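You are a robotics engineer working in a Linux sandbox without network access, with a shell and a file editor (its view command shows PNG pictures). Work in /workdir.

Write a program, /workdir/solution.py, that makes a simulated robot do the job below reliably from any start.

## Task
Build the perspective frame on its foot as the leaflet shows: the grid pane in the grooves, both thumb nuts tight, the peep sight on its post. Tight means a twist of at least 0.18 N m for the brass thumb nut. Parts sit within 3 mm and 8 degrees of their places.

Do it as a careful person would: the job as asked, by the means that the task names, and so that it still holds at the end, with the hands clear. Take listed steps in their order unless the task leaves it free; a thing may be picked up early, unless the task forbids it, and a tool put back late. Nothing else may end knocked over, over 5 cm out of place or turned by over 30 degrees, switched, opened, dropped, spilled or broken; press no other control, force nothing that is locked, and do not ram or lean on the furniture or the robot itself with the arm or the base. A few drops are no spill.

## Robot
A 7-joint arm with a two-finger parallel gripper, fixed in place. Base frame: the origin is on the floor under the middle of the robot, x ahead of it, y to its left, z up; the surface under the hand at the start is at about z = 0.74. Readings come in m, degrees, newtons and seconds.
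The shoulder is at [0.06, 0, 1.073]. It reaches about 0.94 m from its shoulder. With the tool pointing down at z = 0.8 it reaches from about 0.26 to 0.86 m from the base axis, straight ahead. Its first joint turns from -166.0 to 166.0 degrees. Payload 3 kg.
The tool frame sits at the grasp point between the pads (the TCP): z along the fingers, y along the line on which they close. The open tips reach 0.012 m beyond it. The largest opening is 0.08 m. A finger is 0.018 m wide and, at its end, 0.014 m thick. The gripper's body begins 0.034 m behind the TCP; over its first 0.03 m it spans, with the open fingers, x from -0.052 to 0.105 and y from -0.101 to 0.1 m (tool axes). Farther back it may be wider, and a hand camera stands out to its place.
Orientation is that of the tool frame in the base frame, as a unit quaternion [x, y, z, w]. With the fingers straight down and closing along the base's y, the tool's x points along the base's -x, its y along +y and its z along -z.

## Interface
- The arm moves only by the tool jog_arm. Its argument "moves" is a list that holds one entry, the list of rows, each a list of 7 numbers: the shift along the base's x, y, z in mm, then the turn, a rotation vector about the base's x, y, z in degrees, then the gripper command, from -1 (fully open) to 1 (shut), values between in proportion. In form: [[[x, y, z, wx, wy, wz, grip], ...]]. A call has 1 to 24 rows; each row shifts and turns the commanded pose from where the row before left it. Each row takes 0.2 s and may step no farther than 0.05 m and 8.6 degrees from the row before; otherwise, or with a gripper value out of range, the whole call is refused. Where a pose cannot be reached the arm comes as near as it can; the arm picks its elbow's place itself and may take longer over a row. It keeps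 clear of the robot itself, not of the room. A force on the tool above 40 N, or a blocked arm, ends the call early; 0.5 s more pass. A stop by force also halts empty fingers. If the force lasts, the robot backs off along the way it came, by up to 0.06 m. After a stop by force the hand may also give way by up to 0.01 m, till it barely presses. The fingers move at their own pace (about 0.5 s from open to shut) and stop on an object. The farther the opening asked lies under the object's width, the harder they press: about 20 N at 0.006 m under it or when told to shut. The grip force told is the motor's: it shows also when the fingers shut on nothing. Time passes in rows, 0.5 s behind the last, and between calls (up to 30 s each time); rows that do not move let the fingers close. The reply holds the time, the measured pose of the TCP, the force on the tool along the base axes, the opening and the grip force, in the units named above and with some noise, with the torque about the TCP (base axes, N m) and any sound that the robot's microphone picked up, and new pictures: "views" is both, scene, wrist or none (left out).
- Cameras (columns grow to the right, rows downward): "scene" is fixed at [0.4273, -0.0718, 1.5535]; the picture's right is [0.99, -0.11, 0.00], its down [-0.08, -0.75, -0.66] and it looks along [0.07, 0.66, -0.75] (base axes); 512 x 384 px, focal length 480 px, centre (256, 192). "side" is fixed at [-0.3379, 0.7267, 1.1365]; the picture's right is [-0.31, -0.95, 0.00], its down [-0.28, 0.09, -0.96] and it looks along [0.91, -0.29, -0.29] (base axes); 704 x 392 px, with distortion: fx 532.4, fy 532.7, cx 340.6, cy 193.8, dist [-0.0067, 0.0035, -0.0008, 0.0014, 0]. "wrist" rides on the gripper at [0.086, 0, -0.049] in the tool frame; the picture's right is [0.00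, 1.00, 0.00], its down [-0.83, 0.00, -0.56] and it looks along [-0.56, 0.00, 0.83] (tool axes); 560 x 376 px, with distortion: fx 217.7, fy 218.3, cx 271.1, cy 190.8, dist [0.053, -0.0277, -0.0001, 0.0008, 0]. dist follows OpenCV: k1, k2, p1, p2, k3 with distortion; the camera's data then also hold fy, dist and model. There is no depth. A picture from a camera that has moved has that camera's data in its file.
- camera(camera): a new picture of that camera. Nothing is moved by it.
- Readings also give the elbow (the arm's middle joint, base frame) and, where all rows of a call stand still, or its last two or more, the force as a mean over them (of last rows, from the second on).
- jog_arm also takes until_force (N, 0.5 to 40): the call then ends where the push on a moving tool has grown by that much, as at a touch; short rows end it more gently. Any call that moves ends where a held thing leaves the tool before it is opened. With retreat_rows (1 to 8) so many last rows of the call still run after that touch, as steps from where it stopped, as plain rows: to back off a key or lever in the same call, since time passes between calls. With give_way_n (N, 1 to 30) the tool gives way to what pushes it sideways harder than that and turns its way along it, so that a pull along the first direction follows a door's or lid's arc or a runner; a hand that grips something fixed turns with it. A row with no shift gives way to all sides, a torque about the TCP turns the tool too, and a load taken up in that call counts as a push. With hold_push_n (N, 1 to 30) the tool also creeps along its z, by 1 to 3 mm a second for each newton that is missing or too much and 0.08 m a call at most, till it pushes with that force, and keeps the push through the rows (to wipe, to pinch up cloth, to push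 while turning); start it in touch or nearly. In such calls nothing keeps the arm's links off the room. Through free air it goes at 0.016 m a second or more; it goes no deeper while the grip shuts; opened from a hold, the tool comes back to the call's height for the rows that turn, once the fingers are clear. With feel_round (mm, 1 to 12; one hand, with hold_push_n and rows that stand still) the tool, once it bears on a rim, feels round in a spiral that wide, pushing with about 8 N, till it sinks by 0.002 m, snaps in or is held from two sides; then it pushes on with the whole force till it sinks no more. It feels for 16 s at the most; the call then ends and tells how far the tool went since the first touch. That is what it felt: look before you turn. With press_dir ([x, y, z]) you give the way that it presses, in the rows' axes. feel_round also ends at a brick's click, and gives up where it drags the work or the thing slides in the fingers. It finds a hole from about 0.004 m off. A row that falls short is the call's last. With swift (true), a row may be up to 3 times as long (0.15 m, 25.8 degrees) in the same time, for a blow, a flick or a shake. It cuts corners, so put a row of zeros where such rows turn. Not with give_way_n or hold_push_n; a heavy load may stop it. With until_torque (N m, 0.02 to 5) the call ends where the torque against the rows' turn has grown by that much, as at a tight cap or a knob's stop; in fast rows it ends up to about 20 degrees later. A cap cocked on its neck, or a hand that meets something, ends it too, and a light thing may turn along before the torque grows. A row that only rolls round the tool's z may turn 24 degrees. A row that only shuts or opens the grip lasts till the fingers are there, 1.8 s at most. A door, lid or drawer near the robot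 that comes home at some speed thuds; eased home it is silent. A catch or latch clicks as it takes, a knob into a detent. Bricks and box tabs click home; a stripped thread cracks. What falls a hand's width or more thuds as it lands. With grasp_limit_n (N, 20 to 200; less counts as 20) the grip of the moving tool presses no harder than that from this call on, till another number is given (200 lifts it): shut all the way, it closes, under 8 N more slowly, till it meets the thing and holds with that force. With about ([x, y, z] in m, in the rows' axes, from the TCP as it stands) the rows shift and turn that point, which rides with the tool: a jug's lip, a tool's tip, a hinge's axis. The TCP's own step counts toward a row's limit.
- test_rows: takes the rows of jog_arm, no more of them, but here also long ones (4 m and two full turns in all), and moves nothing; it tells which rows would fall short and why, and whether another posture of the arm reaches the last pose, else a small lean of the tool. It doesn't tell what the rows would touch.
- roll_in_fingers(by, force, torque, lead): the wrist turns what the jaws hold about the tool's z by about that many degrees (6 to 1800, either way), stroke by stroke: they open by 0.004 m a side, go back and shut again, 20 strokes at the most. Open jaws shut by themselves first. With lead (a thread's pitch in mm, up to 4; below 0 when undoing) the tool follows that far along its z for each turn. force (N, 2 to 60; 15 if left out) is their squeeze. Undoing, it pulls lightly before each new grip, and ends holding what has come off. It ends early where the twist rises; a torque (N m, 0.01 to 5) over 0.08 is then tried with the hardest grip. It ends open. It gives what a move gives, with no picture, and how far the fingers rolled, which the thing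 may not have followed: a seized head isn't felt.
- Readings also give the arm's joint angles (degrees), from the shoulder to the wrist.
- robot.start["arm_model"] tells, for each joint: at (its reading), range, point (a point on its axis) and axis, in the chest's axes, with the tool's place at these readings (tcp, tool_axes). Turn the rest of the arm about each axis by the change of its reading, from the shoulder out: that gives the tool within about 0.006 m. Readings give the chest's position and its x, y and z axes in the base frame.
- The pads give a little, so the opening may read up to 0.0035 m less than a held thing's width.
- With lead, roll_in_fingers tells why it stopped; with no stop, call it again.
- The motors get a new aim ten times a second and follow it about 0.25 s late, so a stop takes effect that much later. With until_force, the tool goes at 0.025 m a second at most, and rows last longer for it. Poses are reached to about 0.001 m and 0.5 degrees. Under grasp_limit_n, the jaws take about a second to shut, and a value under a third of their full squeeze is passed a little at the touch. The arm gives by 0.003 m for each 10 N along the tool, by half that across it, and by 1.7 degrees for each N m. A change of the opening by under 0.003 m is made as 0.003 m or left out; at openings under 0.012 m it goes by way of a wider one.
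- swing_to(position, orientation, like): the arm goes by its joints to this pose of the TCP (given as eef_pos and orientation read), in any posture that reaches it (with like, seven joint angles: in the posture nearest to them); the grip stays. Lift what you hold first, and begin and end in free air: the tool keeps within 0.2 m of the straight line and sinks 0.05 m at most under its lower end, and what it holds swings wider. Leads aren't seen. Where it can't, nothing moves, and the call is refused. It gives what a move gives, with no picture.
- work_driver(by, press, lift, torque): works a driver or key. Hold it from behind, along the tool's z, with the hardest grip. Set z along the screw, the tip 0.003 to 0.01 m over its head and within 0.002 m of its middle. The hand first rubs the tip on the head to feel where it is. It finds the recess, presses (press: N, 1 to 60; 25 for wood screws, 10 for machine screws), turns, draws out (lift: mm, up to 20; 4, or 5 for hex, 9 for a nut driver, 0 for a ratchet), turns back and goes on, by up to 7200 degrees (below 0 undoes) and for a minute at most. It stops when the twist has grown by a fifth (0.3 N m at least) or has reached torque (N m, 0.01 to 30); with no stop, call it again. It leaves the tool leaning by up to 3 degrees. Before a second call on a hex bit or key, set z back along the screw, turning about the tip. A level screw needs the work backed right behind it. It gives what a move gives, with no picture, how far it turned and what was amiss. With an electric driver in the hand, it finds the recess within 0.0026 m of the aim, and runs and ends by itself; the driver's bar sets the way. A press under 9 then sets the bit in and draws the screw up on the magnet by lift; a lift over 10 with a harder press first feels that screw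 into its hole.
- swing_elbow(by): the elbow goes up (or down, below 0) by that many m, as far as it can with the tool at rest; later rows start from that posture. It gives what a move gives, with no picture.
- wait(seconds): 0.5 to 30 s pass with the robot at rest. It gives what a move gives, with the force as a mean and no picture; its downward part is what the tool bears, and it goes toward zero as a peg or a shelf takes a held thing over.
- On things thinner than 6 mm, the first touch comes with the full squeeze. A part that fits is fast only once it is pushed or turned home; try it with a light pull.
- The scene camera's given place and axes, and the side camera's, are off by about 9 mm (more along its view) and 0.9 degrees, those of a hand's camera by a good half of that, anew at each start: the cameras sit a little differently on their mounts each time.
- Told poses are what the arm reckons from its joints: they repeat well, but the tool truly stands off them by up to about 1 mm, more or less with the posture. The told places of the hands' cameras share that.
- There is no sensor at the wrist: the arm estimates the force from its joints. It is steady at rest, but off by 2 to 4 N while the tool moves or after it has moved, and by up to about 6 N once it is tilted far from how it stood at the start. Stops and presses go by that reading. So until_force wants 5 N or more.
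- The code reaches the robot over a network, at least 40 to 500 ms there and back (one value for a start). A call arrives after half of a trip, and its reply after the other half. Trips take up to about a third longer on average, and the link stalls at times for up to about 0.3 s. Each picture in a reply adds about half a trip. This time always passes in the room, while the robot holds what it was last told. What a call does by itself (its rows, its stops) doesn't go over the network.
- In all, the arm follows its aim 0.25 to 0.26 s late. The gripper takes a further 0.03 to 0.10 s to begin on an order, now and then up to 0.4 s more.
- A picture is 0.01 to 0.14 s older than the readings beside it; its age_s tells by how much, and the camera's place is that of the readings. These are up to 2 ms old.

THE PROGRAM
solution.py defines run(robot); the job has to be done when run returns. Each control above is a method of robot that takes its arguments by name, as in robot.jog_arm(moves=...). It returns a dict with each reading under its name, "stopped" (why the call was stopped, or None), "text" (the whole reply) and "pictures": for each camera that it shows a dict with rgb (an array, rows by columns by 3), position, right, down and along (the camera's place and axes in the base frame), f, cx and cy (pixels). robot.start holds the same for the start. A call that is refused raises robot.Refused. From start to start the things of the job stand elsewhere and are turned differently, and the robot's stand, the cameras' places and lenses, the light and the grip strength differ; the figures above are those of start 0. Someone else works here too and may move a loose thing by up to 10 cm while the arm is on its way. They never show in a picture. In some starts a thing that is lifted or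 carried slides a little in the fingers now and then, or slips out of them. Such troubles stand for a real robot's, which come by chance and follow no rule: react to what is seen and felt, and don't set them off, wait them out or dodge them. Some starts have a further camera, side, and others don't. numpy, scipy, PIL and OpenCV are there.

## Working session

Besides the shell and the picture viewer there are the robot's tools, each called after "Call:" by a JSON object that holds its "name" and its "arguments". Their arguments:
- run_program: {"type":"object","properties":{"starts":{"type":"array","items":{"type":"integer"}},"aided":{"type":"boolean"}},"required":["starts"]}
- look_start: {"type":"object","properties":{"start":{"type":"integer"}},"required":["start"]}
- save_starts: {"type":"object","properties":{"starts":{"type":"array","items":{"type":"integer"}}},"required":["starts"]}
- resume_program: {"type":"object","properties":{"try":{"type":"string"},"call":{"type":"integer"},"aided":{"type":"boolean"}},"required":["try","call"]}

Start 0 reads:
time_s: 0.0
eef_pos: [0.1824, 0.4654, 1.0374]
orientation: [-0.001, 1.0, 0.001, 0.0]
ft_force: [0.0, 0.0, 0.0]
ft_torque: [0.0, 0.0, 0.0]
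opening: 0.08
grip_force: 0.1
joint angles: [75.1, -9.1, 0.2, 134.3, 0.1, 54.7, 75.1]
elbow: [0.0678, 0.0309, 1.398]
chest position: [-0.0001, 0.0001, 1.0728]
chest axes: [[1.0, 0.0, 0.0], [0.0, 1.0, 0.0], [0.0, 0.0, 1.0]]
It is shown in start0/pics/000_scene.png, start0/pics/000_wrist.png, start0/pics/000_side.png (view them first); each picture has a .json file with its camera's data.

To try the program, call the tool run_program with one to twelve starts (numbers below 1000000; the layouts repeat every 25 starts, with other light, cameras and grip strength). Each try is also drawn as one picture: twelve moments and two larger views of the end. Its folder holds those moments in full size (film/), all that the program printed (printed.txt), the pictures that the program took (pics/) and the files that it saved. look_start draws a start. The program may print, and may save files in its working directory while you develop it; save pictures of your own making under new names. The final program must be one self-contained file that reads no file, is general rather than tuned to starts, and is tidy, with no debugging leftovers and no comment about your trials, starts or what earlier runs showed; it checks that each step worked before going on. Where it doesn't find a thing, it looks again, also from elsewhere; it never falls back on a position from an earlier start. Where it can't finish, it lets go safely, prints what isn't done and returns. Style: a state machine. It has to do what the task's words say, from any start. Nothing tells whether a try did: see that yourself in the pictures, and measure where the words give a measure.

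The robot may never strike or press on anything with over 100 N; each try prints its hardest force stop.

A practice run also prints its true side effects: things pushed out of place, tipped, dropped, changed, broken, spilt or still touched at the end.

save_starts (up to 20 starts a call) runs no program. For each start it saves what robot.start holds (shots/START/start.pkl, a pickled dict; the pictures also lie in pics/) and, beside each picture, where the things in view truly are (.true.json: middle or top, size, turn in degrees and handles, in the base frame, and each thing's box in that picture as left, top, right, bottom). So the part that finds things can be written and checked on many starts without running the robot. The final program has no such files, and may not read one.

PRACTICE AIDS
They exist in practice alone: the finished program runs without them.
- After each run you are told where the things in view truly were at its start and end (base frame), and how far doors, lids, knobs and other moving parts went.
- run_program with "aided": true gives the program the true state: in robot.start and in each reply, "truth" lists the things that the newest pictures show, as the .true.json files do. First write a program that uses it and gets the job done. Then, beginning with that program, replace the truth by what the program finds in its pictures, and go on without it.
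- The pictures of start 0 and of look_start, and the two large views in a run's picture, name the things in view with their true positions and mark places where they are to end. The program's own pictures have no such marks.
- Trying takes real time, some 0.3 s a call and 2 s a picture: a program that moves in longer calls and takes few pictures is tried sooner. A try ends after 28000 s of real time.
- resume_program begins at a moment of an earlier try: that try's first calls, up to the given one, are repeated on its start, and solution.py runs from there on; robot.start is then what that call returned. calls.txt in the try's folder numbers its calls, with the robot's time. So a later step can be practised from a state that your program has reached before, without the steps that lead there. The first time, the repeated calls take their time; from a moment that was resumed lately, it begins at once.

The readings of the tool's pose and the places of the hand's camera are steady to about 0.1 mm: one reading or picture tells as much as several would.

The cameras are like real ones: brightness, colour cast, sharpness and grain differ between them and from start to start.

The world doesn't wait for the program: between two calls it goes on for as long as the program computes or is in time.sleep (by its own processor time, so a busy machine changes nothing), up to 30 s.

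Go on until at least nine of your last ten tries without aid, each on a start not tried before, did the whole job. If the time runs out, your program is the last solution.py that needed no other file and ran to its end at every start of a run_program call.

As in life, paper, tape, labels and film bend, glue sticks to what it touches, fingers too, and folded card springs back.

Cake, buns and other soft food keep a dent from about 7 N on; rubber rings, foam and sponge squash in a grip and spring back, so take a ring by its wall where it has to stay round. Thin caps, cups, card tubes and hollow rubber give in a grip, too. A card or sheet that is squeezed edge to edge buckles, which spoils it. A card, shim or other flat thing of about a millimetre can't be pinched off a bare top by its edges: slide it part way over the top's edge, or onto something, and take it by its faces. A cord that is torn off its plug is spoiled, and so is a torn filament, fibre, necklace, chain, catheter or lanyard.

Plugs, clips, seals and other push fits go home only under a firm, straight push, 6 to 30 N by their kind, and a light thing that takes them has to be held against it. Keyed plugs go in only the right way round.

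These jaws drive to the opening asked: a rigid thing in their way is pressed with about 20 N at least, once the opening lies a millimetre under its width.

```bash
cd /workdir; ls -laR . | head -50; cat start0/pics/*.json; nproc; free -g; python3 -c "import numpy, scipy, cv2, PIL; print(numpy.__version__, scipy.__version__, cv2.__version__, PIL.__version__)"; python3 --version; pip list 2>/dev/null
```

```text
.:
total 16
drwxr-xr-x  4 agent agent 4096 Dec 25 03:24 .
drwxr-xr-x 22 root  root  4096 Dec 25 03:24 ..
drwxr-xr-x  2 agent agent 4096 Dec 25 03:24 pics
drwxr-xr-x  3 agent agent 4096 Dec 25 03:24 start0

./pics:
total 8
drwxr-xr-x 2 agent agent 4096 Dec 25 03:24 .
drwxr-xr-x 4 agent agent 4096 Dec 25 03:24 ..

./start0:
total 12
drwxr-xr-x 3 agent agent 4096 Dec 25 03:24 .
drwxr-xr-x 4 agent agent 4096 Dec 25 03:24 ..
drwxr-xr-x 2 agent agent 4096 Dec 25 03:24 pics

./start0/pics:
total 1120
drwxr-xr-x 2 agent agent   4096 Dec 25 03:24 .
drwxr-xr-x 3 agent agent   4096 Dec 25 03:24 ..
-rw-r--r-- 1 agent agent    197 Jan  1  1970 000_scene.json
-rw-r--r-- 1 agent agent 345608 Jan  1  1970 000_scene.png
-rw-r--r-- 1 agent agent    276 Jan  1  1970 000_side.json
-rw-r--r-- 1 agent agent 437389 Jan  1  1970 000_side.png
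-rw-r--r-- 1 agent agent    271 Jan  1  1970 000_wrist.json
-rw-r--r-- 1 agent agent 339356 Jan  1  1970 000_wrist.png
{"position": [0.4273, -0.0718, 1.5535], "right": [0.9939, -0.11, 0.0], "down": [-0.0827, -0.7469, -0.6598], "along": [0.0726, 0.6558, -0.7515], "f": 479.7, "cx": 256.0, "cy": 192.0, "age_s": 0.029}{"position": [-0.3379, 0.7267, 1.1365], "right": [-0.3069, -0.9517, 0.0], "down": [-0.2792, 0.09, -0.956], "along": [0.9099, -0.2934, -0.2934], "f": 532.4, "cx": 340.6, "cy": 193.8, "fy": 532.7, "dist": [-0.0067, 0.0035, -0.0008, 0.0014, 0], "model": "radial", "age_s": 0.024}{"position": [0.0964, 0.4667, 1.0856], "right": [-0.0019, 1.0, 0.0001], "down": [0.827, 0.0015, 0.5624], "along": [0.5624, 0.0011, -0.827], "f": 217.7, "cx": 271.1, "cy": 190.8, "fy": 218.3, "dist": [0.053, -0.0277, -0.0001, 0.0008, 0], "model": "radial", "age_s": 0.031}2
               total        used        free      shared  buff/cache   available
Mem:               3           0           3           0           0           3
Swap:              0           0           0
2.3.5 1.16.1 4.12.0 12.3.0
Python 3.13.15
```

View /workdir/start0/pics/000_scene.png

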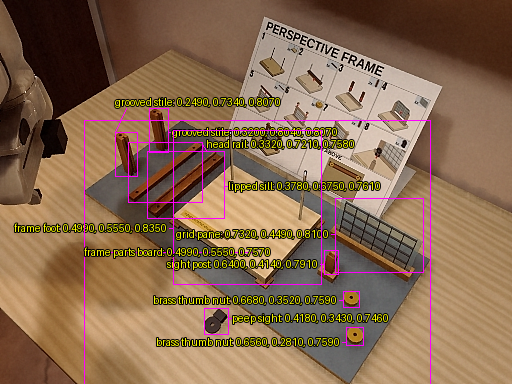

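View /workdir/start0/pics/000_wrist.png

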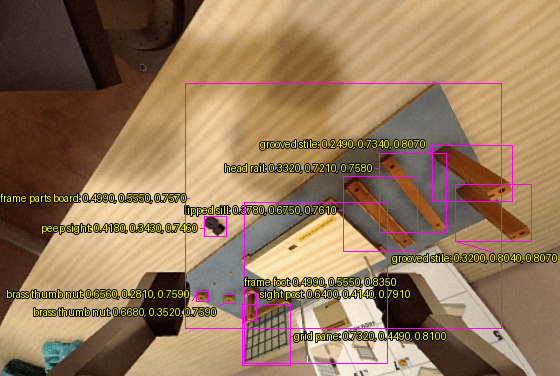

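View /workdir/start0/pics/000_side.png

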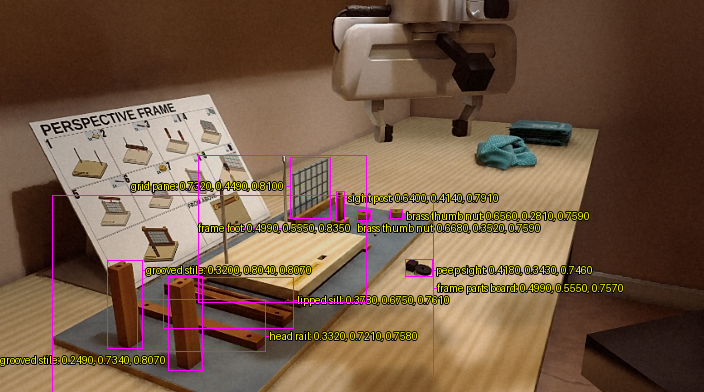

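Call:
{"name": "save_starts", "arguments": {"starts": [0,1,2,3,4,5,6,7,8,9,10,11,12,13,14,15,16,17,18,19]}}

```text
shots/0: start.pkl, pics/000_scene.true.json, pics/000_wrist.true.json, pics/000_side.true.json
shots/1: start.pkl, pics/000_scene.true.json, pics/000_wrist.true.json, pics/000_side.true.json
shots/2: start.pkl, pics/000_scene.true.json, pics/000_wrist.true.json, pics/000_side.true.json
shots/3: start.pkl, pics/000_scene.true.json, pics/000_wrist.true.json, pics/000_side.true.json
shots/4: start.pkl, pics/000_scene.true.json, pics/000_wrist.true.json, pics/000_side.true.json
shots/5: start.pkl, pics/000_scene.true.json, pics/000_wrist.true.json, pics/000_side.true.json
shots/6: start.pkl, pics/000_scene.true.json, pics/000_wrist.true.json, pics/000_side.true.json
shots/7: start.pkl, pics/000_scene.true.json, pics/000_wrist.true.json, pics/000_side.true.json
shots/8: start.pkl, pics/000_scene.true.json, pics/000_wrist.true.json, pics/000_side.true.json
shots/9: start.pkl, pics/000_scene.true.json, pics/000_wrist.true.json, pics/000_side.true.json
shots/10: start.pkl, pics/000_scene.true.json, pics/000_wrist.true.json, pics/000_side.true.json
shots/11: start.pkl, pics/000_scene.true.json, pics/000_wrist.true.json, pics/000_side.true.json
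shots/12: start.pkl, pics/000_scene.true.json, pics/000_wrist.true.json, pics/000_side.true.json
shots/13: start.pkl, pics/000_scene.true.json, pics/000_wrist.true.json, pics/000_side.true.json
shots/14: start.pkl, pics/000_scene.true.json, pics/000_wrist.true.json, pics/000_side.true.json
shots/15: start.pkl, pics/000_scene.true.json, pics/000_wrist.true.json, pics/000_side.true.json
shots/16: start.pkl, pics/000_scene.true.json, pics/000_wrist.true.json, pics/000_side.true.json
shots/17: start.pkl, pics/000_scene.true.json, pics/000_wrist.true.json, pics/000_side.true.json
shots/18: start.pkl, pics/000_scene.true.json, pics/000_wrist.true.json, pics/000_side.true.json
shots/19: start.pkl, pics/000_scene.true.json, pics/000_wrist.true.json, pics/000_side.true.json
```

Call:
{"name": "save_starts", "arguments": {"starts": [20,21,22,23,24]}}

```text
shots/20: start.pkl, pics/000_scene.true.json, pics/000_wrist.true.json, pics/000_side.true.json
shots/21: start.pkl, pics/000_scene.true.json, pics/000_wrist.true.json, pics/000_side.true.json
shots/22: start.pkl, pics/000_scene.true.json, pics/000_wrist.true.json, pics/000_side.true.json
shots/23: start.pkl, pics/000_scene.true.json, pics/000_wrist.true.json, pics/000_side.true.json
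shots/24: start.pkl, pics/000_scene.true.json, pics/000_wrist.true.json, pics/000_side.true.json
```

```bash
cd /workdir; ls -R shots/0; cat shots/0/pics/000_scene.true.json; echo; python3 -c "
import pickle
s=pickle.load(open('shots/0/start.pkl','rb'))
for k,v in s.items():
    if k=='pictures':
        for c,p in v.items(): print(c,{a:(b if a!='rgb' else b.shape) for a,b in p.items()})
    else: print(k,v)
"
```

```text
shots/0:
pics
start.pkl

shots/0/pics:
000_scene.json
000_scene.png
000_scene.true.json
000_side.json
000_side.png
000_side.true.json
000_wrist.json
000_wrist.png
000_wrist.true.json
{"time_s": 0.0, "things": [{"name": "lipped sill", "centre": [0.378, 0.675, 0.761], "size": [0.216, 0.027, 0.018], "yaw": 45.0, "tilt": 0, "foot_top_z": [0.752, 0.77], "box": [147, 151, 224, 218]}, {"name": "head rail", "centre": [0.332, 0.721, 0.758], "size": [0.216, 0.018, 0.012], "yaw": 45.0, "tilt": 0, "foot_top_z": [0.752, 0.764], "box": [128, 142, 202, 202]}, {"name": "grooved stile", "centre": [0.249, 0.734, 0.807], "size": [0.023, 0.018, 0.11], "yaw": -45.0, "tilt": 0, "foot_top_z": [0.752, 0.862], "box": [115, 132, 137, 176]}, {"name": "grooved stile", "centre": [0.32, 0.804, 0.807], "size": [0.023, 0.018, 0.11], "yaw": -45.0, "tilt": 0, "foot_top_z": [0.752, 0.862], "box": [149, 108, 168, 152]}, {"name": "grid pane", "centre": [0.732, 0.449, 0.81], "size": [0.163, 0.004, 0.109], "yaw": -45.0, "tilt": 0, "foot_top_z": [0.756, 0.865], "box": [335, 198, 423, 272]}, {"name": "sight post", "centre": [0.64, 0.414, 0.791], "size": [0.018, 0.01, 0.071], "yaw": -45.0, "tilt": 0, "foot_top_z": [0.756, 0.827], "box": [324, 250, 338, 274]}, {"name": "peep sight", "centre": [0.418, 0.343, 0.746], "size": [0.03, 0.014, 0.044], "yaw": 133.0, "tilt": 99, "foot_top_z": [0.736, 0.756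], "box": [204, 308, 228, 334]}, {"name": "brass thumb nut", "centre": [0.668, 0.352, 0.759], "size": [0.028, 0.027, 0.014], "yaw": 158.0, "tilt": 0, "foot_top_z": [0.752, 0.766], "box": [343, 291, 359, 307]}, {"name": "brass thumb nut", "centre": [0.656, 0.281, 0.759], "size": [0.028, 0.027, 0.014], "yaw": 149.0, "tilt": 0, "foot_top_z": [0.752, 0.766], "box": [346, 327, 363, 345]}, {"name": "frame foot", "centre": [0.499, 0.555, 0.835], "size": [0.24, 0.19, 0.166], "yaw": -45.0, "tilt": 0, "foot_top_z": [0.752, 0.918], "box": [173, 130, 321, 284]}, {"name": "frame parts board", "centre": [0.499, 0.555, 0.757], "size": [0.68, 0.31, 0.034], "yaw": -45.0, "tilt": 0, "foot_top_z": [0.74, 0.774], "box": [84, 120, 430, 384]}]}
stopped None
text time_s: 0.0
eef_pos: [0.1824, 0.4654, 1.0374]
orientation: [-0.001, 1.0, 0.001, 0.0]
ft_force: [0.0, 0.0, 0.0]
ft_torque: [0.0, 0.0, 0.0]
opening: 0.08
grip_force: 0.1
joint angles: [75.1, -9.1, 0.2, 134.3, 0.1, 54.7, 75.1]
elbow: [0.0678, 0.0309, 1.398]
chest position: [-0.0001, 0.0001, 1.0728]
chest axes: [[1.0, 0.0, 0.0], [0.0, 1.0, 0.0], [0.0, 0.0, 1.0]]
time_s 0.0
eef_pos [0.1824, 0.4654, 1.0374]
orientation [-0.001, 1.0, 0.001, 0.0]
ft_force [0.0, 0.0, 0.0]
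ft_torque [0.0, 0.0, 0.0]
opening 0.08
grip_force 0.1
joint angles [75.1, -9.1, 0.2, 134.3, 0.1, 54.7, 75.1]
elbow [0.0678, 0.0309, 1.398]
chest position [-0.0001, 0.0001, 1.0728]
chest axes [[1.0, 0.0, 0.0], [0.0, 1.0, 0.0], [0.0, 0.0, 1.0]]
scene {'position': array([ 0.4273, -0.0718,  1.5535]), 'right': array([ 0.9939, -0.11  ,  0.    ]), 'down': array([-0.0827, -0.7469, -0.6598]), 'along': array([ 0.0726,  0.6558, -0.7515]), 'f': 479.7, 'cx': 256.0, 'cy': 192.0, 'age_s': 0.029, 'rgb': (384, 512, 3)}
wrist {'position': array([0.0964, 0.4667, 1.0856]), 'right': array([-1.9e-03,  1.0e+00,  1.0e-04]), 'down': array([0.827 , 0.0015, 0.5624]), 'along': array([ 0.5624,  0.0011, -0.827 ]), 'f': 217.7, 'cx': 271.1, 'cy': 190.8, 'fy': 218.3, 'dist': array([ 0.053 , -0.0277, -0.0001,  0.0008,  0.    ]), 'model': 'radial', 'age_s': 0.031, 'rgb': (376, 560, 3)}
side {'position': array([-0.3379,  0.7267,  1.1365]), 'right': array([-0.3069, -0.9517,  0.    ]), 'down': array([-0.2792,  0.09  , -0.956 ]), 'along': array([ 0.9099, -0.2934, -0.2934]), 'f': 532.4, 'cx': 340.6, 'cy': 193.8, 'fy': 532.7, 'dist': array([-0.0067,  0.0035, -0.0008,  0.0014,  0.    ]), 'model': 'radial', 'age_s': 0.024, 'rgb': (392, 704, 3)}
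arm_model {'at': [75.07, -9.1, 0.18, 134.3, 0.09, 54.72, 75.11], 'range': [[-164.0, 164.0], [-99.0, 99.0], [-164.0, 164.0], [6.0, 174.0], [-164.0, 164.0], [-33.0, 179.0], [-209.0, 119.0]], 'point': [[0.06, 0.0, 0.0], [0.06, 0.0, 0.0], [0.0471, -0.0483, 0.312], [0.0679, 0.0305, 0.3251], [0.16, 0.3799, 0.1711], [0.16, 0.3799, 0.1711], [0.1824, 0.4652, 0.0643]], 'axis': [[0.0, 0.0, 1.0], [-0.9663, 0.2576, 0.0], [-0.0407, -0.1528, 0.9874], [-0.967, 0.2546, -0.0005], [0.2084, 0.7901, -0.5764], [-0.9668, 0.2555, 0.0008], [-0.0004, 0.0016, -1.0]], 'slides': [False, False, False, False, False, False, False], 'tcp': [0.1824, 0.4653, -0.0357], 'tool_axes': [[-1.0, -0.0015, 0.0004], [-0.0015, 1.0, 0.0016], [-0.0004, 0.0016, -1.0]]}
```

```bash
cd /workdir; mkdir -p v; python3 -c "
from PIL import Image
for c in ['scene','wrist','side']:
    im=Image.open(f'shots/0/pics/000_{c}.png'); im.resize((im.width*2,im.height*2),Image.LANCZOS).save(f'v/{c}0.png')
im=Image.open('shots/0/pics/000_scene.png').crop((220,10,460,240)); im.resize((im.width*5,im.height*5),Image.LANCZOS).save('v/leaf.png')
"
python3 - <<'E'
import json,pickle,glob
for i in range(25):
    s=pickle.load(open(f'/workdir/shots/{i}/start.pkl','rb'))
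    print('---',i,list(s['pictures']),s['eef_pos'],s['orientation'],s['joint angles'], s['chest position'])
    T={}
    for f in sorted(glob.glob(f'/workdir/shots/{i}/pics/*.true.json')):
        for t in json.load(open(f))['things']:
            T[(t['name'],tuple(t['centre']))]=t
    for t in T.values(): print('  ',t['name'],t['centre'],t['size'],t['yaw'],t['tilt'],t['foot_top_z'])
    if i>3: break
E
```

```text
--- 0 ['scene', 'wrist', 'side'] [0.1824, 0.4654, 1.0374] [-0.001, 1.0, 0.001, 0.0] [75.1, -9.1, 0.2, 134.3, 0.1, 54.7, 75.1] [-0.0001, 0.0001, 1.0728]
   lipped sill [0.378, 0.675, 0.761] [0.216, 0.027, 0.018] 45.0 0 [0.752, 0.77]
   head rail [0.332, 0.721, 0.758] [0.216, 0.018, 0.012] 45.0 0 [0.752, 0.764]
   grooved stile [0.249, 0.734, 0.807] [0.023, 0.018, 0.11] -45.0 0 [0.752, 0.862]
   grooved stile [0.32, 0.804, 0.807] [0.023, 0.018, 0.11] -45.0 0 [0.752, 0.862]
   grid pane [0.732, 0.449, 0.81] [0.163, 0.004, 0.109] -45.0 0 [0.756, 0.865]
   sight post [0.64, 0.414, 0.791] [0.018, 0.01, 0.071] -45.0 0 [0.756, 0.827]
   peep sight [0.418, 0.343, 0.746] [0.03, 0.014, 0.044] 133.0 99 [0.736, 0.756]
   brass thumb nut [0.668, 0.352, 0.759] [0.028, 0.027, 0.014] 158.0 0 [0.752, 0.766]
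   brass thumb nut [0.656, 0.281, 0.759] [0.028, 0.027, 0.014] 149.0 0 [0.752, 0.766]
   frame foot [0.499, 0.555, 0.835] [0.24, 0.19, 0.166] -45.0 0 [0.752, 0.918]
   frame parts board [0.499, 0.555, 0.757] [0.68, 0.31, 0.034] -45.0 0 [0.74, 0.774]
--- 1 ['scene', 'wrist', 'side'] [0.1958, 0.3903, 1.0016] [0.0, 1.0, 0.0, 0.001] [69.3, -17.8, 1.5, 149.0, 0.6, 48.8, 70.4] [0.0002, -0.0, 1.073]
   lipped sill [0.378, 0.691, 0.761] [0.216, 0.027, 0.018] -148.0 0 [0.752, 0.77]
   head rail [0.162, 0.715, 0.746] [0.216, 0.018, 0.012] -135.0 0 [0.74, 0.752]
   grooved stile [0.249, 0.734, 0.807] [0.023, 0.018, 0.11] -45.0 0 [0.752, 0.862]
   grooved stile [0.32, 0.804, 0.807] [0.023, 0.018, 0.11] -45.0 0 [0.752, 0.862]
   grid pane [0.732, 0.449, 0.81] [0.163, 0.004, 0.109] -45.0 0 [0.756, 0.865]
   sight post [0.64, 0.414, 0.791] [0.018, 0.01, 0.071] -45.0 0 [0.756, 0.827]
   peep sight [0.747, 0.333, 0.774] [0.03, 0.014, 0.044] -68.0 0 [0.752, 0.796]
   brass thumb nut [0.595, 0.323, 0.759] [0.028, 0.027, 0.014] 22.0 0 [0.752, 0.766]
   brass thumb nut [0.664, 0.227, 0.753] [0.028, 0.027, 0.014] -24.0 55 [0.734, 0.771]
   frame foot [0.499, 0.555, 0.835] [0.24, 0.19, 0.166] -45.0 0 [0.752, 0.918]
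   frame parts board [0.499, 0.555, 0.757] [0.68, 0.31, 0.034] -45.0 0 [0.74, 0.774]
--- 2 ['scene', 'wrist', 'side'] [0.4106, 0.2586, 1.0454] [0.0, 1.0, 0.0, 0.0] [35.7, -17.6, 0.7, 141.6, 0.2, 55.9, 36.2] [-0.0, 0.0, 1.073]
   lipped sill [0.378, 0.675, 0.761] [0.216, 0.027, 0.018] 45.0 0 [0.752, 0.77]
   head rail [0.262, 0.556, 0.754] [0.216, 0.018, 0.012] 141.0 23 [0.74, 0.767]
   grooved stile [0.249, 0.734, 0.807] [0.023, 0.018, 0.11] -45.0 0 [0.752, 0.862]
   grooved stile [0.32, 0.804, 0.807] [0.023, 0.018, 0.11] -45.0 0 [0.752, 0.862]
   grid pane [0.732, 0.449, 0.81] [0.163, 0.004, 0.109] -45.0 0 [0.756, 0.865]
   sight post [0.64, 0.414, 0.791] [0.018, 0.01, 0.071] -45.0 0 [0.756, 0.827]
   peep sight [0.549, 0.243, 0.746] [0.03, 0.014, 0.044] -67.0 99 [0.736, 0.756]
   brass thumb nut [0.537, 0.341, 0.759] [0.028, 0.027, 0.014] -127.0 0 [0.752, 0.766]
   brass thumb nut [0.721, 0.4, 0.759] [0.028, 0.027, 0.014] -120.0 0 [0.752, 0.766]
   frame foot [0.499, 0.555, 0.835] [0.24, 0.19, 0.166] -45.0 0 [0.752, 0.918]
   frame parts board [0.499, 0.555, 0.757] [0.68, 0.31, 0.034] -45.0 0 [0.74, 0.774]
--- 3 ['scene', 'wrist', 'side'] [0.4496, -0.0125, 0.9964] [0.0, 1.0, 0.0, 0.0] [-0.2, -21.7, -1.7, 153.3, -0.8, 48.4, -1.2] [-0.0001, 0.0, 1.0729]
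   lipped sill [0.449, 0.605, 0.761] [0.216, 0.027, 0.018] 45.0 0 [0.752, 0.77]
   head rail [0.403, 0.651, 0.758] [0.216, 0.018, 0.012] 45.0 0 [0.752, 0.764]
   grooved stile [0.32, 0.663, 0.807] [0.023, 0.018, 0.11] -45.0 0 [0.752, 0.862]
   grooved stile [0.391, 0.734, 0.807] [0.023, 0.018, 0.11] -45.0 0 [0.752, 0.862]
   grid pane [0.803, 0.378, 0.81] [0.163, 0.004, 0.109] -45.0 0 [0.756, 0.865]
   sight post [0.711, 0.343, 0.791] [0.018, 0.01, 0.071] -45.0 0 [0.756, 0.827]
   peep sight [0.551, 0.303, 0.774] [0.03, 0.014, 0.044] -32.0 0 [0.752, 0.796]
   brass thumb nut [0.746, 0.167, 0.75] [0.028, 0.027, 0.014] -168.0 32 [0.734, 0.766]
   brass thumb nut [0.635, 0.305, 0.759] [0.028, 0.027, 0.014] -47.0 3 [0.751, 0.767]
--- 4 ['scene', 'wrist', 'side'] [0.4471, 0.2128, 1.0728] [0.0, 1.0, 0.0, -0.001] [28.1, -18.2, 0.6, 138.0, 0.3, 60.3, 28.5] [-0.0001, -0.0001, 1.0729]
   lipped sill [0.407, 0.66, 0.761] [0.216, 0.027, 0.018] -129.0 0 [0.752, 0.77]
   head rail [0.379, 0.716, 0.758] [0.216, 0.018, 0.012] 45.0 0 [0.752, 0.764]
   grooved stile [0.32, 0.734, 0.807] [0.023, 0.018, 0.11] -45.0 0 [0.752, 0.862]
   grooved stile [0.391, 0.804, 0.807] [0.023, 0.018, 0.11] -45.0 0 [0.752, 0.862]
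   grid pane [0.803, 0.449, 0.81] [0.163, 0.004, 0.109] -45.0 0 [0.756, 0.865]
   sight post [0.711, 0.414, 0.791] [0.018, 0.01, 0.071] -45.0 0 [0.756, 0.827]
   peep sight [0.779, 0.296, 0.774] [0.03, 0.014, 0.044] -92.0 0 [0.752, 0.796]
   brass thumb nut [0.73, 0.268, 0.759] [0.028, 0.027, 0.014] -43.0 0 [0.752, 0.766]
   brass thumb nut [0.5, 0.409, 0.759] [0.028, 0.027, 0.014] -152.0 0 [0.752, 0.766]
```

View /workdir/v/scene0.png

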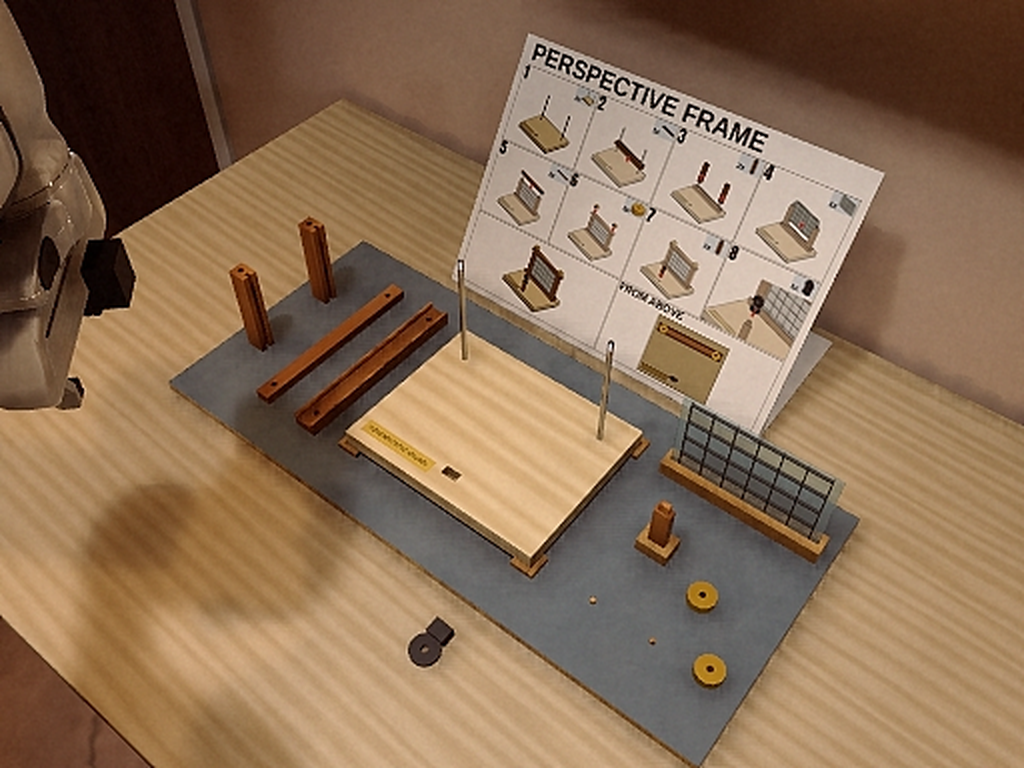

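View /workdir/v/leaf.png

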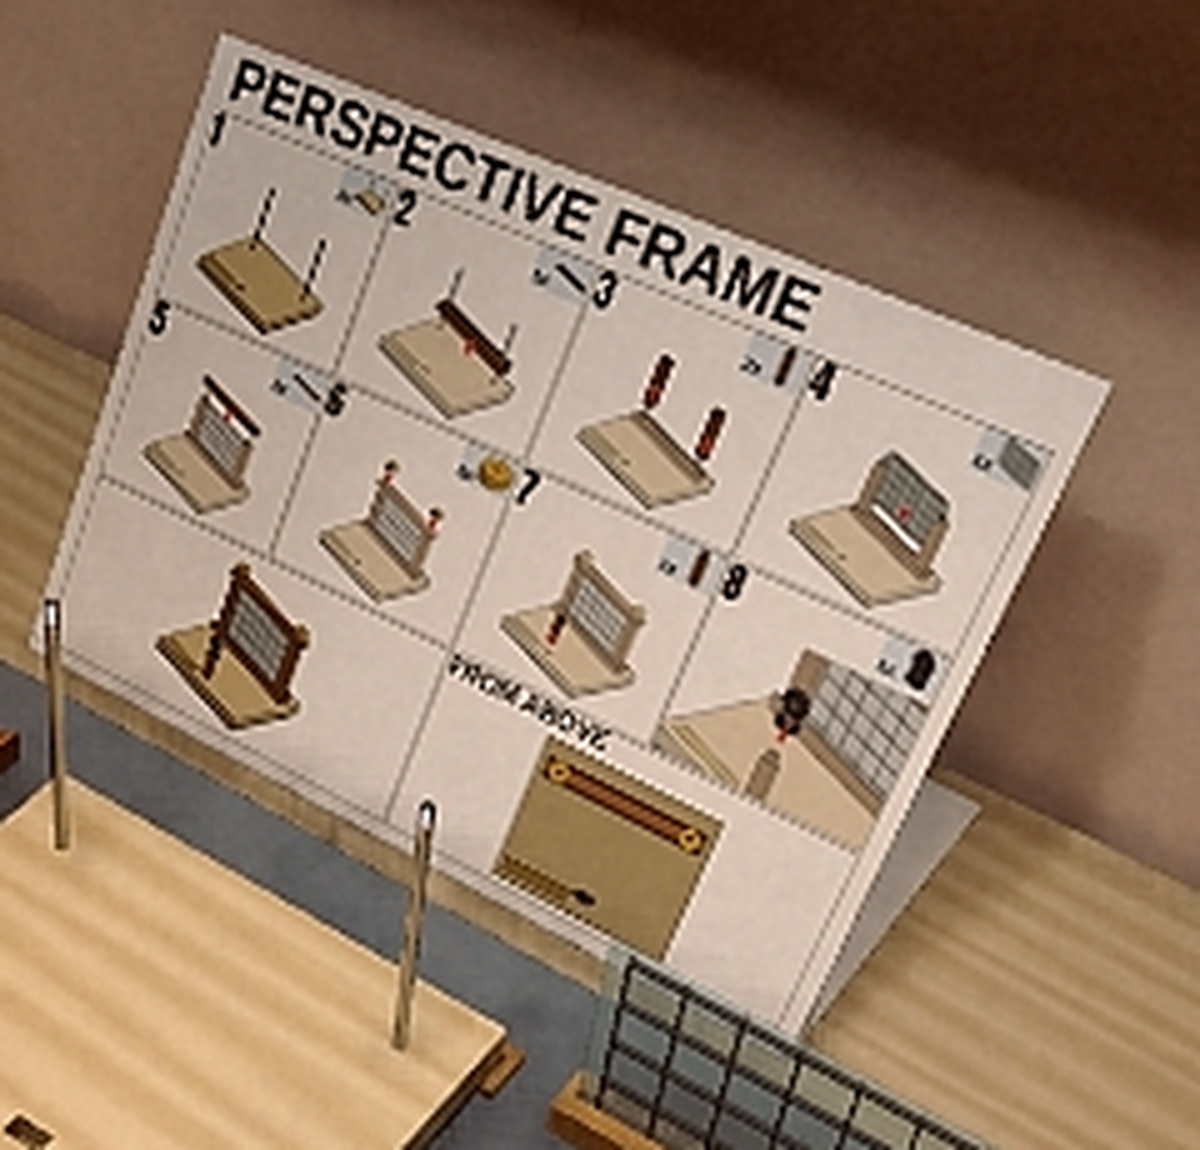

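View /workdir/v/side0.png

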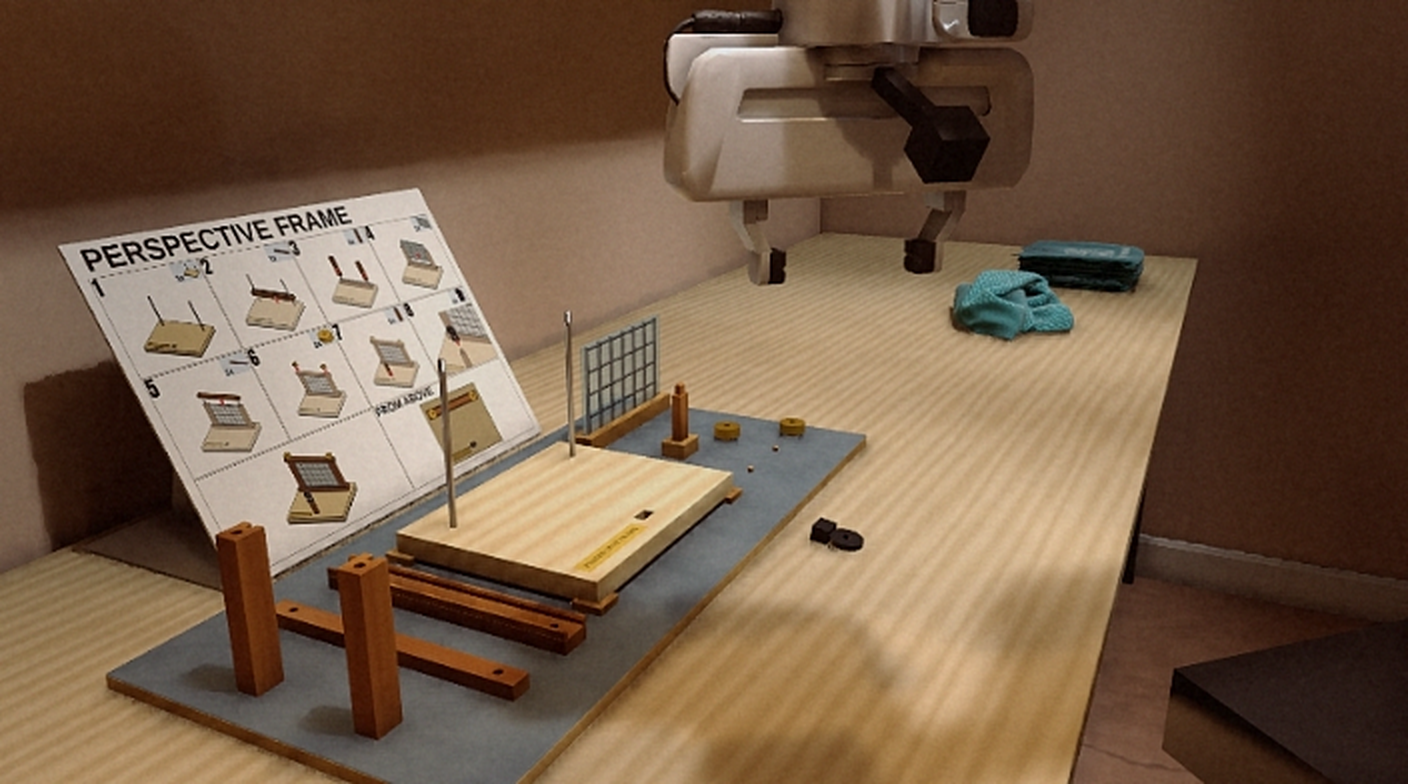

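```bash
cd /workdir; cat > truth.py <<'E'
import json,pickle,glob,numpy as np
def load(i):
    s=pickle.load(open(f'/workdir/shots/{i}/start.pkl','rb'))
    T={}
    for f in sorted(glob.glob(f'/workdir/shots/{i}/pics/*.true.json')):
        for t in json.load(open(f))['things']:
            T[(t['name'],tuple(t['centre']))]=t
    return s,list(T.values())
E
python3 - <<'E'
from truth import *
for i in range(25):
    s,T=load(i)
    pane=[t for t in T if t['name']=='grid pane']
    foot=[t for t in T if t['name']=='frame foot']
    print('---',i,list(s['pictures']),s['eef_pos'],'scene',s['pictures']['scene']['position'], s['pictures']['scene']['rgb'].shape, 'foot',[(f['centre'],f['yaw']) for f in foot], 'pane',[(p['centre'],p['yaw']) for p in pane])
    a=np.radians(-45); R=np.array([[np.cos(a),np.sin(a)],[-np.sin(a),np.cos(a)]])
    o=np.array(pane[0]['centre'][:2])-R.T@np.array([0.2397,0.0898])
    out=[]
    for t in T:
        if t['name'] in('grid pane','frame foot','frame parts board'): continue
        p=R@(np.array(t['centre'][:2])-o)*1000
        out.append(f"{t['name'].split()[-1]}({p[0]:.0f},{p[1]:.0f},z{t['centre'][2]*1000:.0f},y{(t['yaw']+45+180)%360-180:.0f},t{t['tilt']})")
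    print('   ',' '.join(out))
E
python3 - <<'E'
from PIL import Image
for k in range(3):
    W=Image.new('RGB',(512*3,384*3))
    for j in range(9):
        i=k*9+j
        if i>24: break
        W.paste(Image.open(f'/workdir/shots/{i}/pics/000_scene.png'),((j%3)*512,(j//3)*384))
    W.save(f'/workdir/v/m{k}.png')
E
```

```text
--- 0 ['scene', 'wrist', 'side'] [0.1824, 0.4654, 1.0374] scene [ 0.4273 -0.0718  1.5535] (384, 512, 3) foot [([0.499, 0.555, 0.835], -45.0)] pane [([0.732, 0.449, 0.81], -45.0)]
    sill(-170,-1,z761,y90,t0) rail(-235,-1,z758,y90,t0) stile(-303,-50,z807,y0,t0) stile(-303,49,z807,y0,t0) post(199,-0,z791,y0,t0) sight(93,-207,z746,y178,t99) nut(263,-24,z759,y-157,t0) nut(305,-83,z759,y-166,t0)
--- 1 ['scene', 'wrist', 'side'] [0.1958, 0.3903, 1.0016] scene [ 0.7175 -0.203   1.3656] (384, 512, 3) foot [([0.499, 0.555, 0.835], -45.0)] pane [([0.732, 0.449, 0.81], -45.0)]
    sill(-182,11,z761,y-103,t0) rail(-351,-125,z746,y-90,t0) stile(-303,-50,z807,y0,t0) stile(-303,49,z807,y0,t0) post(199,-0,z791,y0,t0) sight(332,18,z774,y-23,t0) nut(232,-96,z759,y67,t0) nut(349,-115,z753,y21,t55)
--- 2 ['scene', 'wrist', 'side'] [0.4106, 0.2586, 1.0454] scene [-0.246   0.5048  1.4279] (384, 512, 3) foot [([0.499, 0.555, 0.835], -45.0)] pane [([0.732, 0.449, 0.81], -45.0)]
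    sill(-170,-1,z761,y90,t0) rail(-168,-167,z754,y-174,t23) stile(-303,-50,z807,y0,t0) stile(-303,49,z807,y0,t0) post(199,-0,z791,y0,t0) sight(256,-185,z746,y-22,t99) nut(178,-124,z759,y-82,t0) nut(267,47,z759,y-75,t0)
--- 3 ['scene', 'wrist', 'side'] [0.4496, -0.0125, 0.9964] scene [ 0.7824 -0.2554  1.3943] (384, 512, 3) foot [] pane [([0.803, 0.378, 0.81], -45.0)]
    sill(-171,-0,z761,y90,t0) rail(-236,-0,z758,y90,t0) stile(-303,-50,z807,y0,t0) stile(-303,50,z807,y0,t0) post(199,-0,z791,y0,t0) sight(115,-141,z774,y13,t0) nut(349,-100,z750,y-123,t32) nut(173,-81,z759,y-2,t3)
--- 4 ['scene', 'wrist', 'side'] [0.4471, 0.2128, 1.0728] scene [-0.1125  0.7538  1.4107] (384, 512, 3) foot [] pane [([0.803, 0.449, 0.81], -45.0)]
    sill(-190,-41,z761,y-84,t0) rail(-249,-21,z758,y90,t0) stile(-303,-50,z807,y0,t0) stile(-303,49,z807,y0,t0) post(199,-0,z791,y0,t0) sight(331,-35,z774,y-47,t0) nut(316,-90,z759,y2,t0) nut(54,-153,z759,y-107,t0)
--- 5 ['scene', 'wrist', 'side'] [0.4207, 0.2066, 1.0574] scene [-0.1951  0.6216  1.4461] (384, 512, 3) foot [] pane [([0.732, 0.449, 0.81], -45.0)]
    sill(-170,-1,z761,y90,t0) rail(-179,-169,z749,y-180,t90) stile(-303,-50,z807,y0,t0) stile(-303,49,z807,y0,t0) post(199,-0,z791,y0,t0) sight(264,-114,z774,y-67,t0) nut(121,-144,z759,y82,t0) nut(348,-110,z753,y-32,t54)
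--- 6 ['scene', 'wrist', 'side'] [0.1944, 0.3308, 1.098] scene [ 0.8469 -0.437   1.6986] (384, 512, 3) foot [] pane [([0.803, 0.378, 0.81], -45.0)]
    sill(-171,-0,z761,y90,t0) rail(-236,-0,z758,y90,t0) stile(-303,-50,z807,y0,t0) stile(-303,50,z807,y0,t0) post(199,-0,z791,y0,t0) sight(325,-88,z774,y-40,t0) nut(313,-40,z759,y-130,t0) nut(103,-132,z759,y23,t0)
--- 7 ['scene', 'wrist', 'side'] [0.4695, 0.0653, 1.0165] scene [ 0.6932 -0.0167  1.5908] (384, 512, 3) foot [] pane [([0.696, 0.484, 0.81], -45.0)]
    sill(-170,1,z761,y90,t0) rail(-246,30,z758,y102,t0) stile(-303,-50,z807,y0,t0) stile(-303,51,z807,y0,t0) post(200,1,z791,y0,t0) sight(246,-132,z774,y-39,t0) nut(319,-110,z759,y-21,t0) nut(187,-170,z753,y-5,t90)
--- 8 ['scene', 'wrist', 'side'] [0.4253, 0.0211, 1.0961] scene [ 0.7223 -0.2822  1.4329] (384, 512, 3) foot [] pane [([0.803, 0.378, 0.81], -45.0)]
    sill(-171,-0,z761,y90,t0) rail(-246,158,z758,y88,t6) stile(-303,-50,z807,y0,t0) stile(-303,50,z807,y0,t0) post(199,-0,z791,y0,t0) sight(169,-101,z774,y90,t0) nut(58,-140,z759,y4,t0) nut(231,-147,z759,y125,t0)
--- 9 ['scene', 'wrist', 'side'] [0.0986, 0.4068, 1.0805] scene [0.647  0.0641 1.6061] (384, 512, 3) foot [] pane [([0.696, 0.484, 0.81], -45.0)]
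    sill(-170,1,z761,y90,t0) rail(-249,71,z758,y-91,t0) stile(-303,-50,z807,y0,t0) stile(-303,51,z807,y0,t0) post(200,1,z791,y0,t0) sight(262,-141,z774,y-9,t0) nut(95,-164,z752,y169,t47) nut(250,18,z759,y136,t0)
--- 10 ['scene', 'wrist', 'side'] [0.5595, 0.0028, 1.0656] scene [0.1193 0.4757 1.6066] (384, 512, 3) foot [] pane [([0.873, 0.308, 0.81], -45.0)]
    sill(-170,-0,z761,y90,t0) rail(-235,-0,z758,y90,t0) stile(-302,-50,z807,y0,t0) stile(-303,49,z807,y0,t0) post(200,-1,z791,y0,t0) sight(175,-136,z774,y-18,t0) nut(351,-74,z749,y111,t27) nut(204,-74,z759,y101,t0)
--- 11 ['scene', 'wrist', 'side'] [0.3605, 0.428, 1.0331] scene [0.0067 0.6976 1.6134] (384, 512, 3) foot [([0.499, 0.555, 0.835], -45.0)] pane [([0.732, 0.449, 0.81], -45.0)]
    sill(-170,-1,z761,y90,t0) rail(-194,-169,z754,y-170,t17) stile(-303,-50,z807,y0,t0) stile(-303,49,z807,y0,t0) post(199,-0,z791,y0,t0) sight(247,-3,z774,y-100,t0) nut(202,-146,z759,y-140,t0) nut(88,-165,z752,y-155,t49)
--- 12 ['scene', 'wrist', 'side'] [0.3316, 0.451, 1.0598] scene [ 0.6729 -0.1779  1.4854] (384, 512, 3) foot [([0.569, 0.484, 0.835], -45.0)] pane [([0.803, 0.378, 0.81], -45.0)]
    sill(-171,-0,z761,y90,t0) rail(-232,-129,z758,y88,t0) stile(-303,-50,z807,y0,t0) stile(-303,50,z807,y0,t0) post(199,-0,z791,y0,t0) sight(175,-185,z746,y-1,t99) nut(104,-125,z759,y104,t0) nut(247,-165,z750,y-146,t32)
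--- 13 ['scene', 'wrist', 'side'] [0.1609, 0.5365, 1.0538] scene [ 0.8391 -0.178   1.3864] (384, 512, 3) foot [] pane [([0.767, 0.414, 0.81], -45.0)]
    sill(-170,-0,z761,y90,t0) rail(-231,-36,z758,y-87,t0) stile(-302,-50,z807,y0,t0) stile(-303,49,z807,y0,t0) post(200,-1,z791,y0,t0) sight(238,-136,z774,y-47,t0) nut(176,-169,z749,y-134,t22) nut(354,-16,z748,y-3,t12)
--- 14 ['scene', 'wrist', 'side'] [0.2827, 0.3522, 1.007] scene [ 0.4951 -0.213   1.3453] (384, 512, 3) foot [([0.534, 0.59, 0.835], -45.0)] pane [([0.767, 0.484, 0.81], -45.0)]
    sill(-170,1,z761,y90,t0) rail(-245,-151,z758,y102,t0) stile(-303,-50,z807,y0,t0) stile(-303,50,z807,y0,t0) post(199,-0,z791,y0,t0) sight(297,4,z774,y101,t0) nut(334,-110,z759,y-112,t0) nut(228,-117,z759,y125,t0)
--- 15 ['scene', 'wrist', 'side'] [0.4031, 0.3881, 1.0041] scene [-0.4536  0.8407  1.6883] (384, 512, 3) foot [([0.569, 0.484, 0.835], -45.0)] pane [([0.803, 0.378, 0.81], -45.0)]
    sill(-187,-40,z761,y-113,t0) rail(-324,102,z758,y3,t0) stile(-303,-50,z807,y0,t0) stile(-303,50,z807,y0,t0) post(199,-0,z791,y0,t0) sight(106,-132,z774,y9,t0) nut(257,-50,z759,y141,t0) nut(229,42,z759,y136,t0)
--- 16 ['scene', 'wrist', 'side'] [0.4662, 0.1344, 1.0516] scene [-0.1097  0.7733  1.5017] (384, 512, 3) foot [] pane [([0.732, 0.449, 0.81], -45.0)]
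    sill(-170,33,z761,y77,t0) rail(-235,-1,z758,y90,t0) stile(-303,-50,z807,y0,t0) stile(-303,49,z807,y0,t0) post(199,-0,z791,y0,t0) sight(57,-142,z774,y-117,t0) nut(349,35,z752,y138,t46) nut(272,-102,z759,y-73,t0)
--- 17 ['scene', 'wrist', 'side'] [0.3175, 0.3664, 1.0965] scene [ 0.8865 -0.2582  1.4123] (384, 512, 3) foot [] pane [([0.873, 0.308, 0.81], -45.0)]
    sill(-170,-0,z761,y90,t0) rail(-235,-0,z758,y90,t0) stile(-302,-50,z807,y0,t0) stile(-303,49,z807,y0,t0) post(200,-1,z791,y0,t0) sight(286,-33,z774,y75,t0) nut(238,-39,z759,y126,t0) nut(169,-78,z759,y40,t0)
--- 18 ['scene', 'wrist', 'side'] [0.512, 0.0509, 1.0444] scene [-0.2788  0.6992  1.4361] (384, 512, 3) foot [] pane [([0.696, 0.484, 0.81], -45.0)]
    sill(-170,1,z761,y90,t0) rail(-235,1,z758,y90,t0) stile(-303,-50,z807,y0,t0) stile(-303,51,z807,y0,t0) post(200,1,z791,y0,t0) sight(249,44,z774,y-30,t0) nut(250,-153,z759,y-139,t0) nut(330,-21,z759,y-139,t0)
--- 19 ['scene', 'wrist', 'side'] [0.4314, 0.093, 1.0859] scene [ 0.852  -0.156   1.3649] (384, 512, 3) foot [] pane [([0.767, 0.414, 0.81], -45.0)]
    sill(-170,-0,z761,y90,t0) rail(-235,-0,z758,y90,t0) stile(-302,-50,z807,y0,t0) stile(-303,49,z807,y0,t0) post(200,-1,z791,y0,t0) sight(115,-154,z774,y-80,t0) nut(291,49,z759,y85,t0) nut(330,-65,z759,y-177,t0)
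--- 20 ['scene', 'wrist', 'side'] [0.3149, 0.4627, 1.0737] scene [ 0.6484 -0.1182  1.534 ] (384, 512, 3) foot [([0.534, 0.52, 0.835], -45.0)] pane [([0.767, 0.414, 0.81], -45.0)]
    sill(-170,-0,z761,y90,t0) rail(-254,9,z758,y-87,t0) stile(-302,-50,z807,y0,t0) stile(-303,49,z807,y0,t0) post(200,-1,z791,y0,t0) sight(129,-144,z774,y150,t0) nut(248,-56,z759,y-127,t0) nut(348,-116,z753,y-90,t56)
--- 21 ['scene', 'wrist', 'side'] [0.102, 0.481, 1.0706] scene [ 0.6589 -0.5069  1.6423] (384, 512, 3) foot [] pane [([0.732, 0.449, 0.81], -45.0)]
    sill(-170,-1,z761,y90,t0) rail(-250,-89,z758,y-99,t0) stile(-303,-50,z807,y0,t0) stile(-303,49,z807,y0,t0) post(199,-0,z791,y0,t0) sight(77,-190,z754,y102,t80) nut(372,-6,z747,y-18,t180) nut(349,-64,z752,y-63,t50)
--- 22 ['scene', 'wrist', 'side'] [0.1351, 0.5135, 1.0589] scene [0.5194 0.0033 1.6047] (384, 512, 3) foot [] pane [([0.732, 0.449, 0.81], -45.0)]
    sill(-170,-1,z761,y90,t0) rail(-235,-1,z758,y90,t0) stile(-303,-50,z807,y0,t0) stile(-303,49,z807,y0,t0) post(199,-0,z791,y0,t0) sight(123,-209,z746,y-6,t99) nut(275,-165,z750,y-59,t31) nut(296,-48,z759,y-108,t0)
--- 23 ['scene', 'wrist', 'side'] [0.3863, 0.2291, 1.0841] scene [ 0.4974 -0.3011  1.3511] (384, 512, 3) foot [([0.569, 0.484, 0.835], -45.0)] pane [([0.803, 0.378, 0.81], -45.0)]
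    sill(-171,-0,z761,y90,t0) rail(-236,-0,z758,y90,t0) stile(-303,-50,z807,y0,t0) stile(-303,50,z807,y0,t0) post(199,-0,z791,y0,t0) sight(156,-103,z774,y30,t0) nut(236,133,z759,y125,t0) nut(306,23,z759,y-139,t0)
--- 24 ['scene', 'wrist', 'side'] [0.4127, 0.349, 1.0304] scene [ 0.8734 -0.1021  1.8936] (384, 512, 3) foot [([0.534, 0.52, 0.835], -45.0)] pane [([0.767, 0.414, 0.81], -45.0)]
    sill(-170,-0,z761,y90,t0) rail(-242,45,z758,y87,t0) stile(-302,-50,z807,y0,t0) stile(-303,49,z807,y0,t0) post(200,-1,z791,y0,t0) sight(221,-127,z774,y29,t0) nut(299,-46,z759,y-166,t0) nut(311,-99,z759,y71,t0)
```

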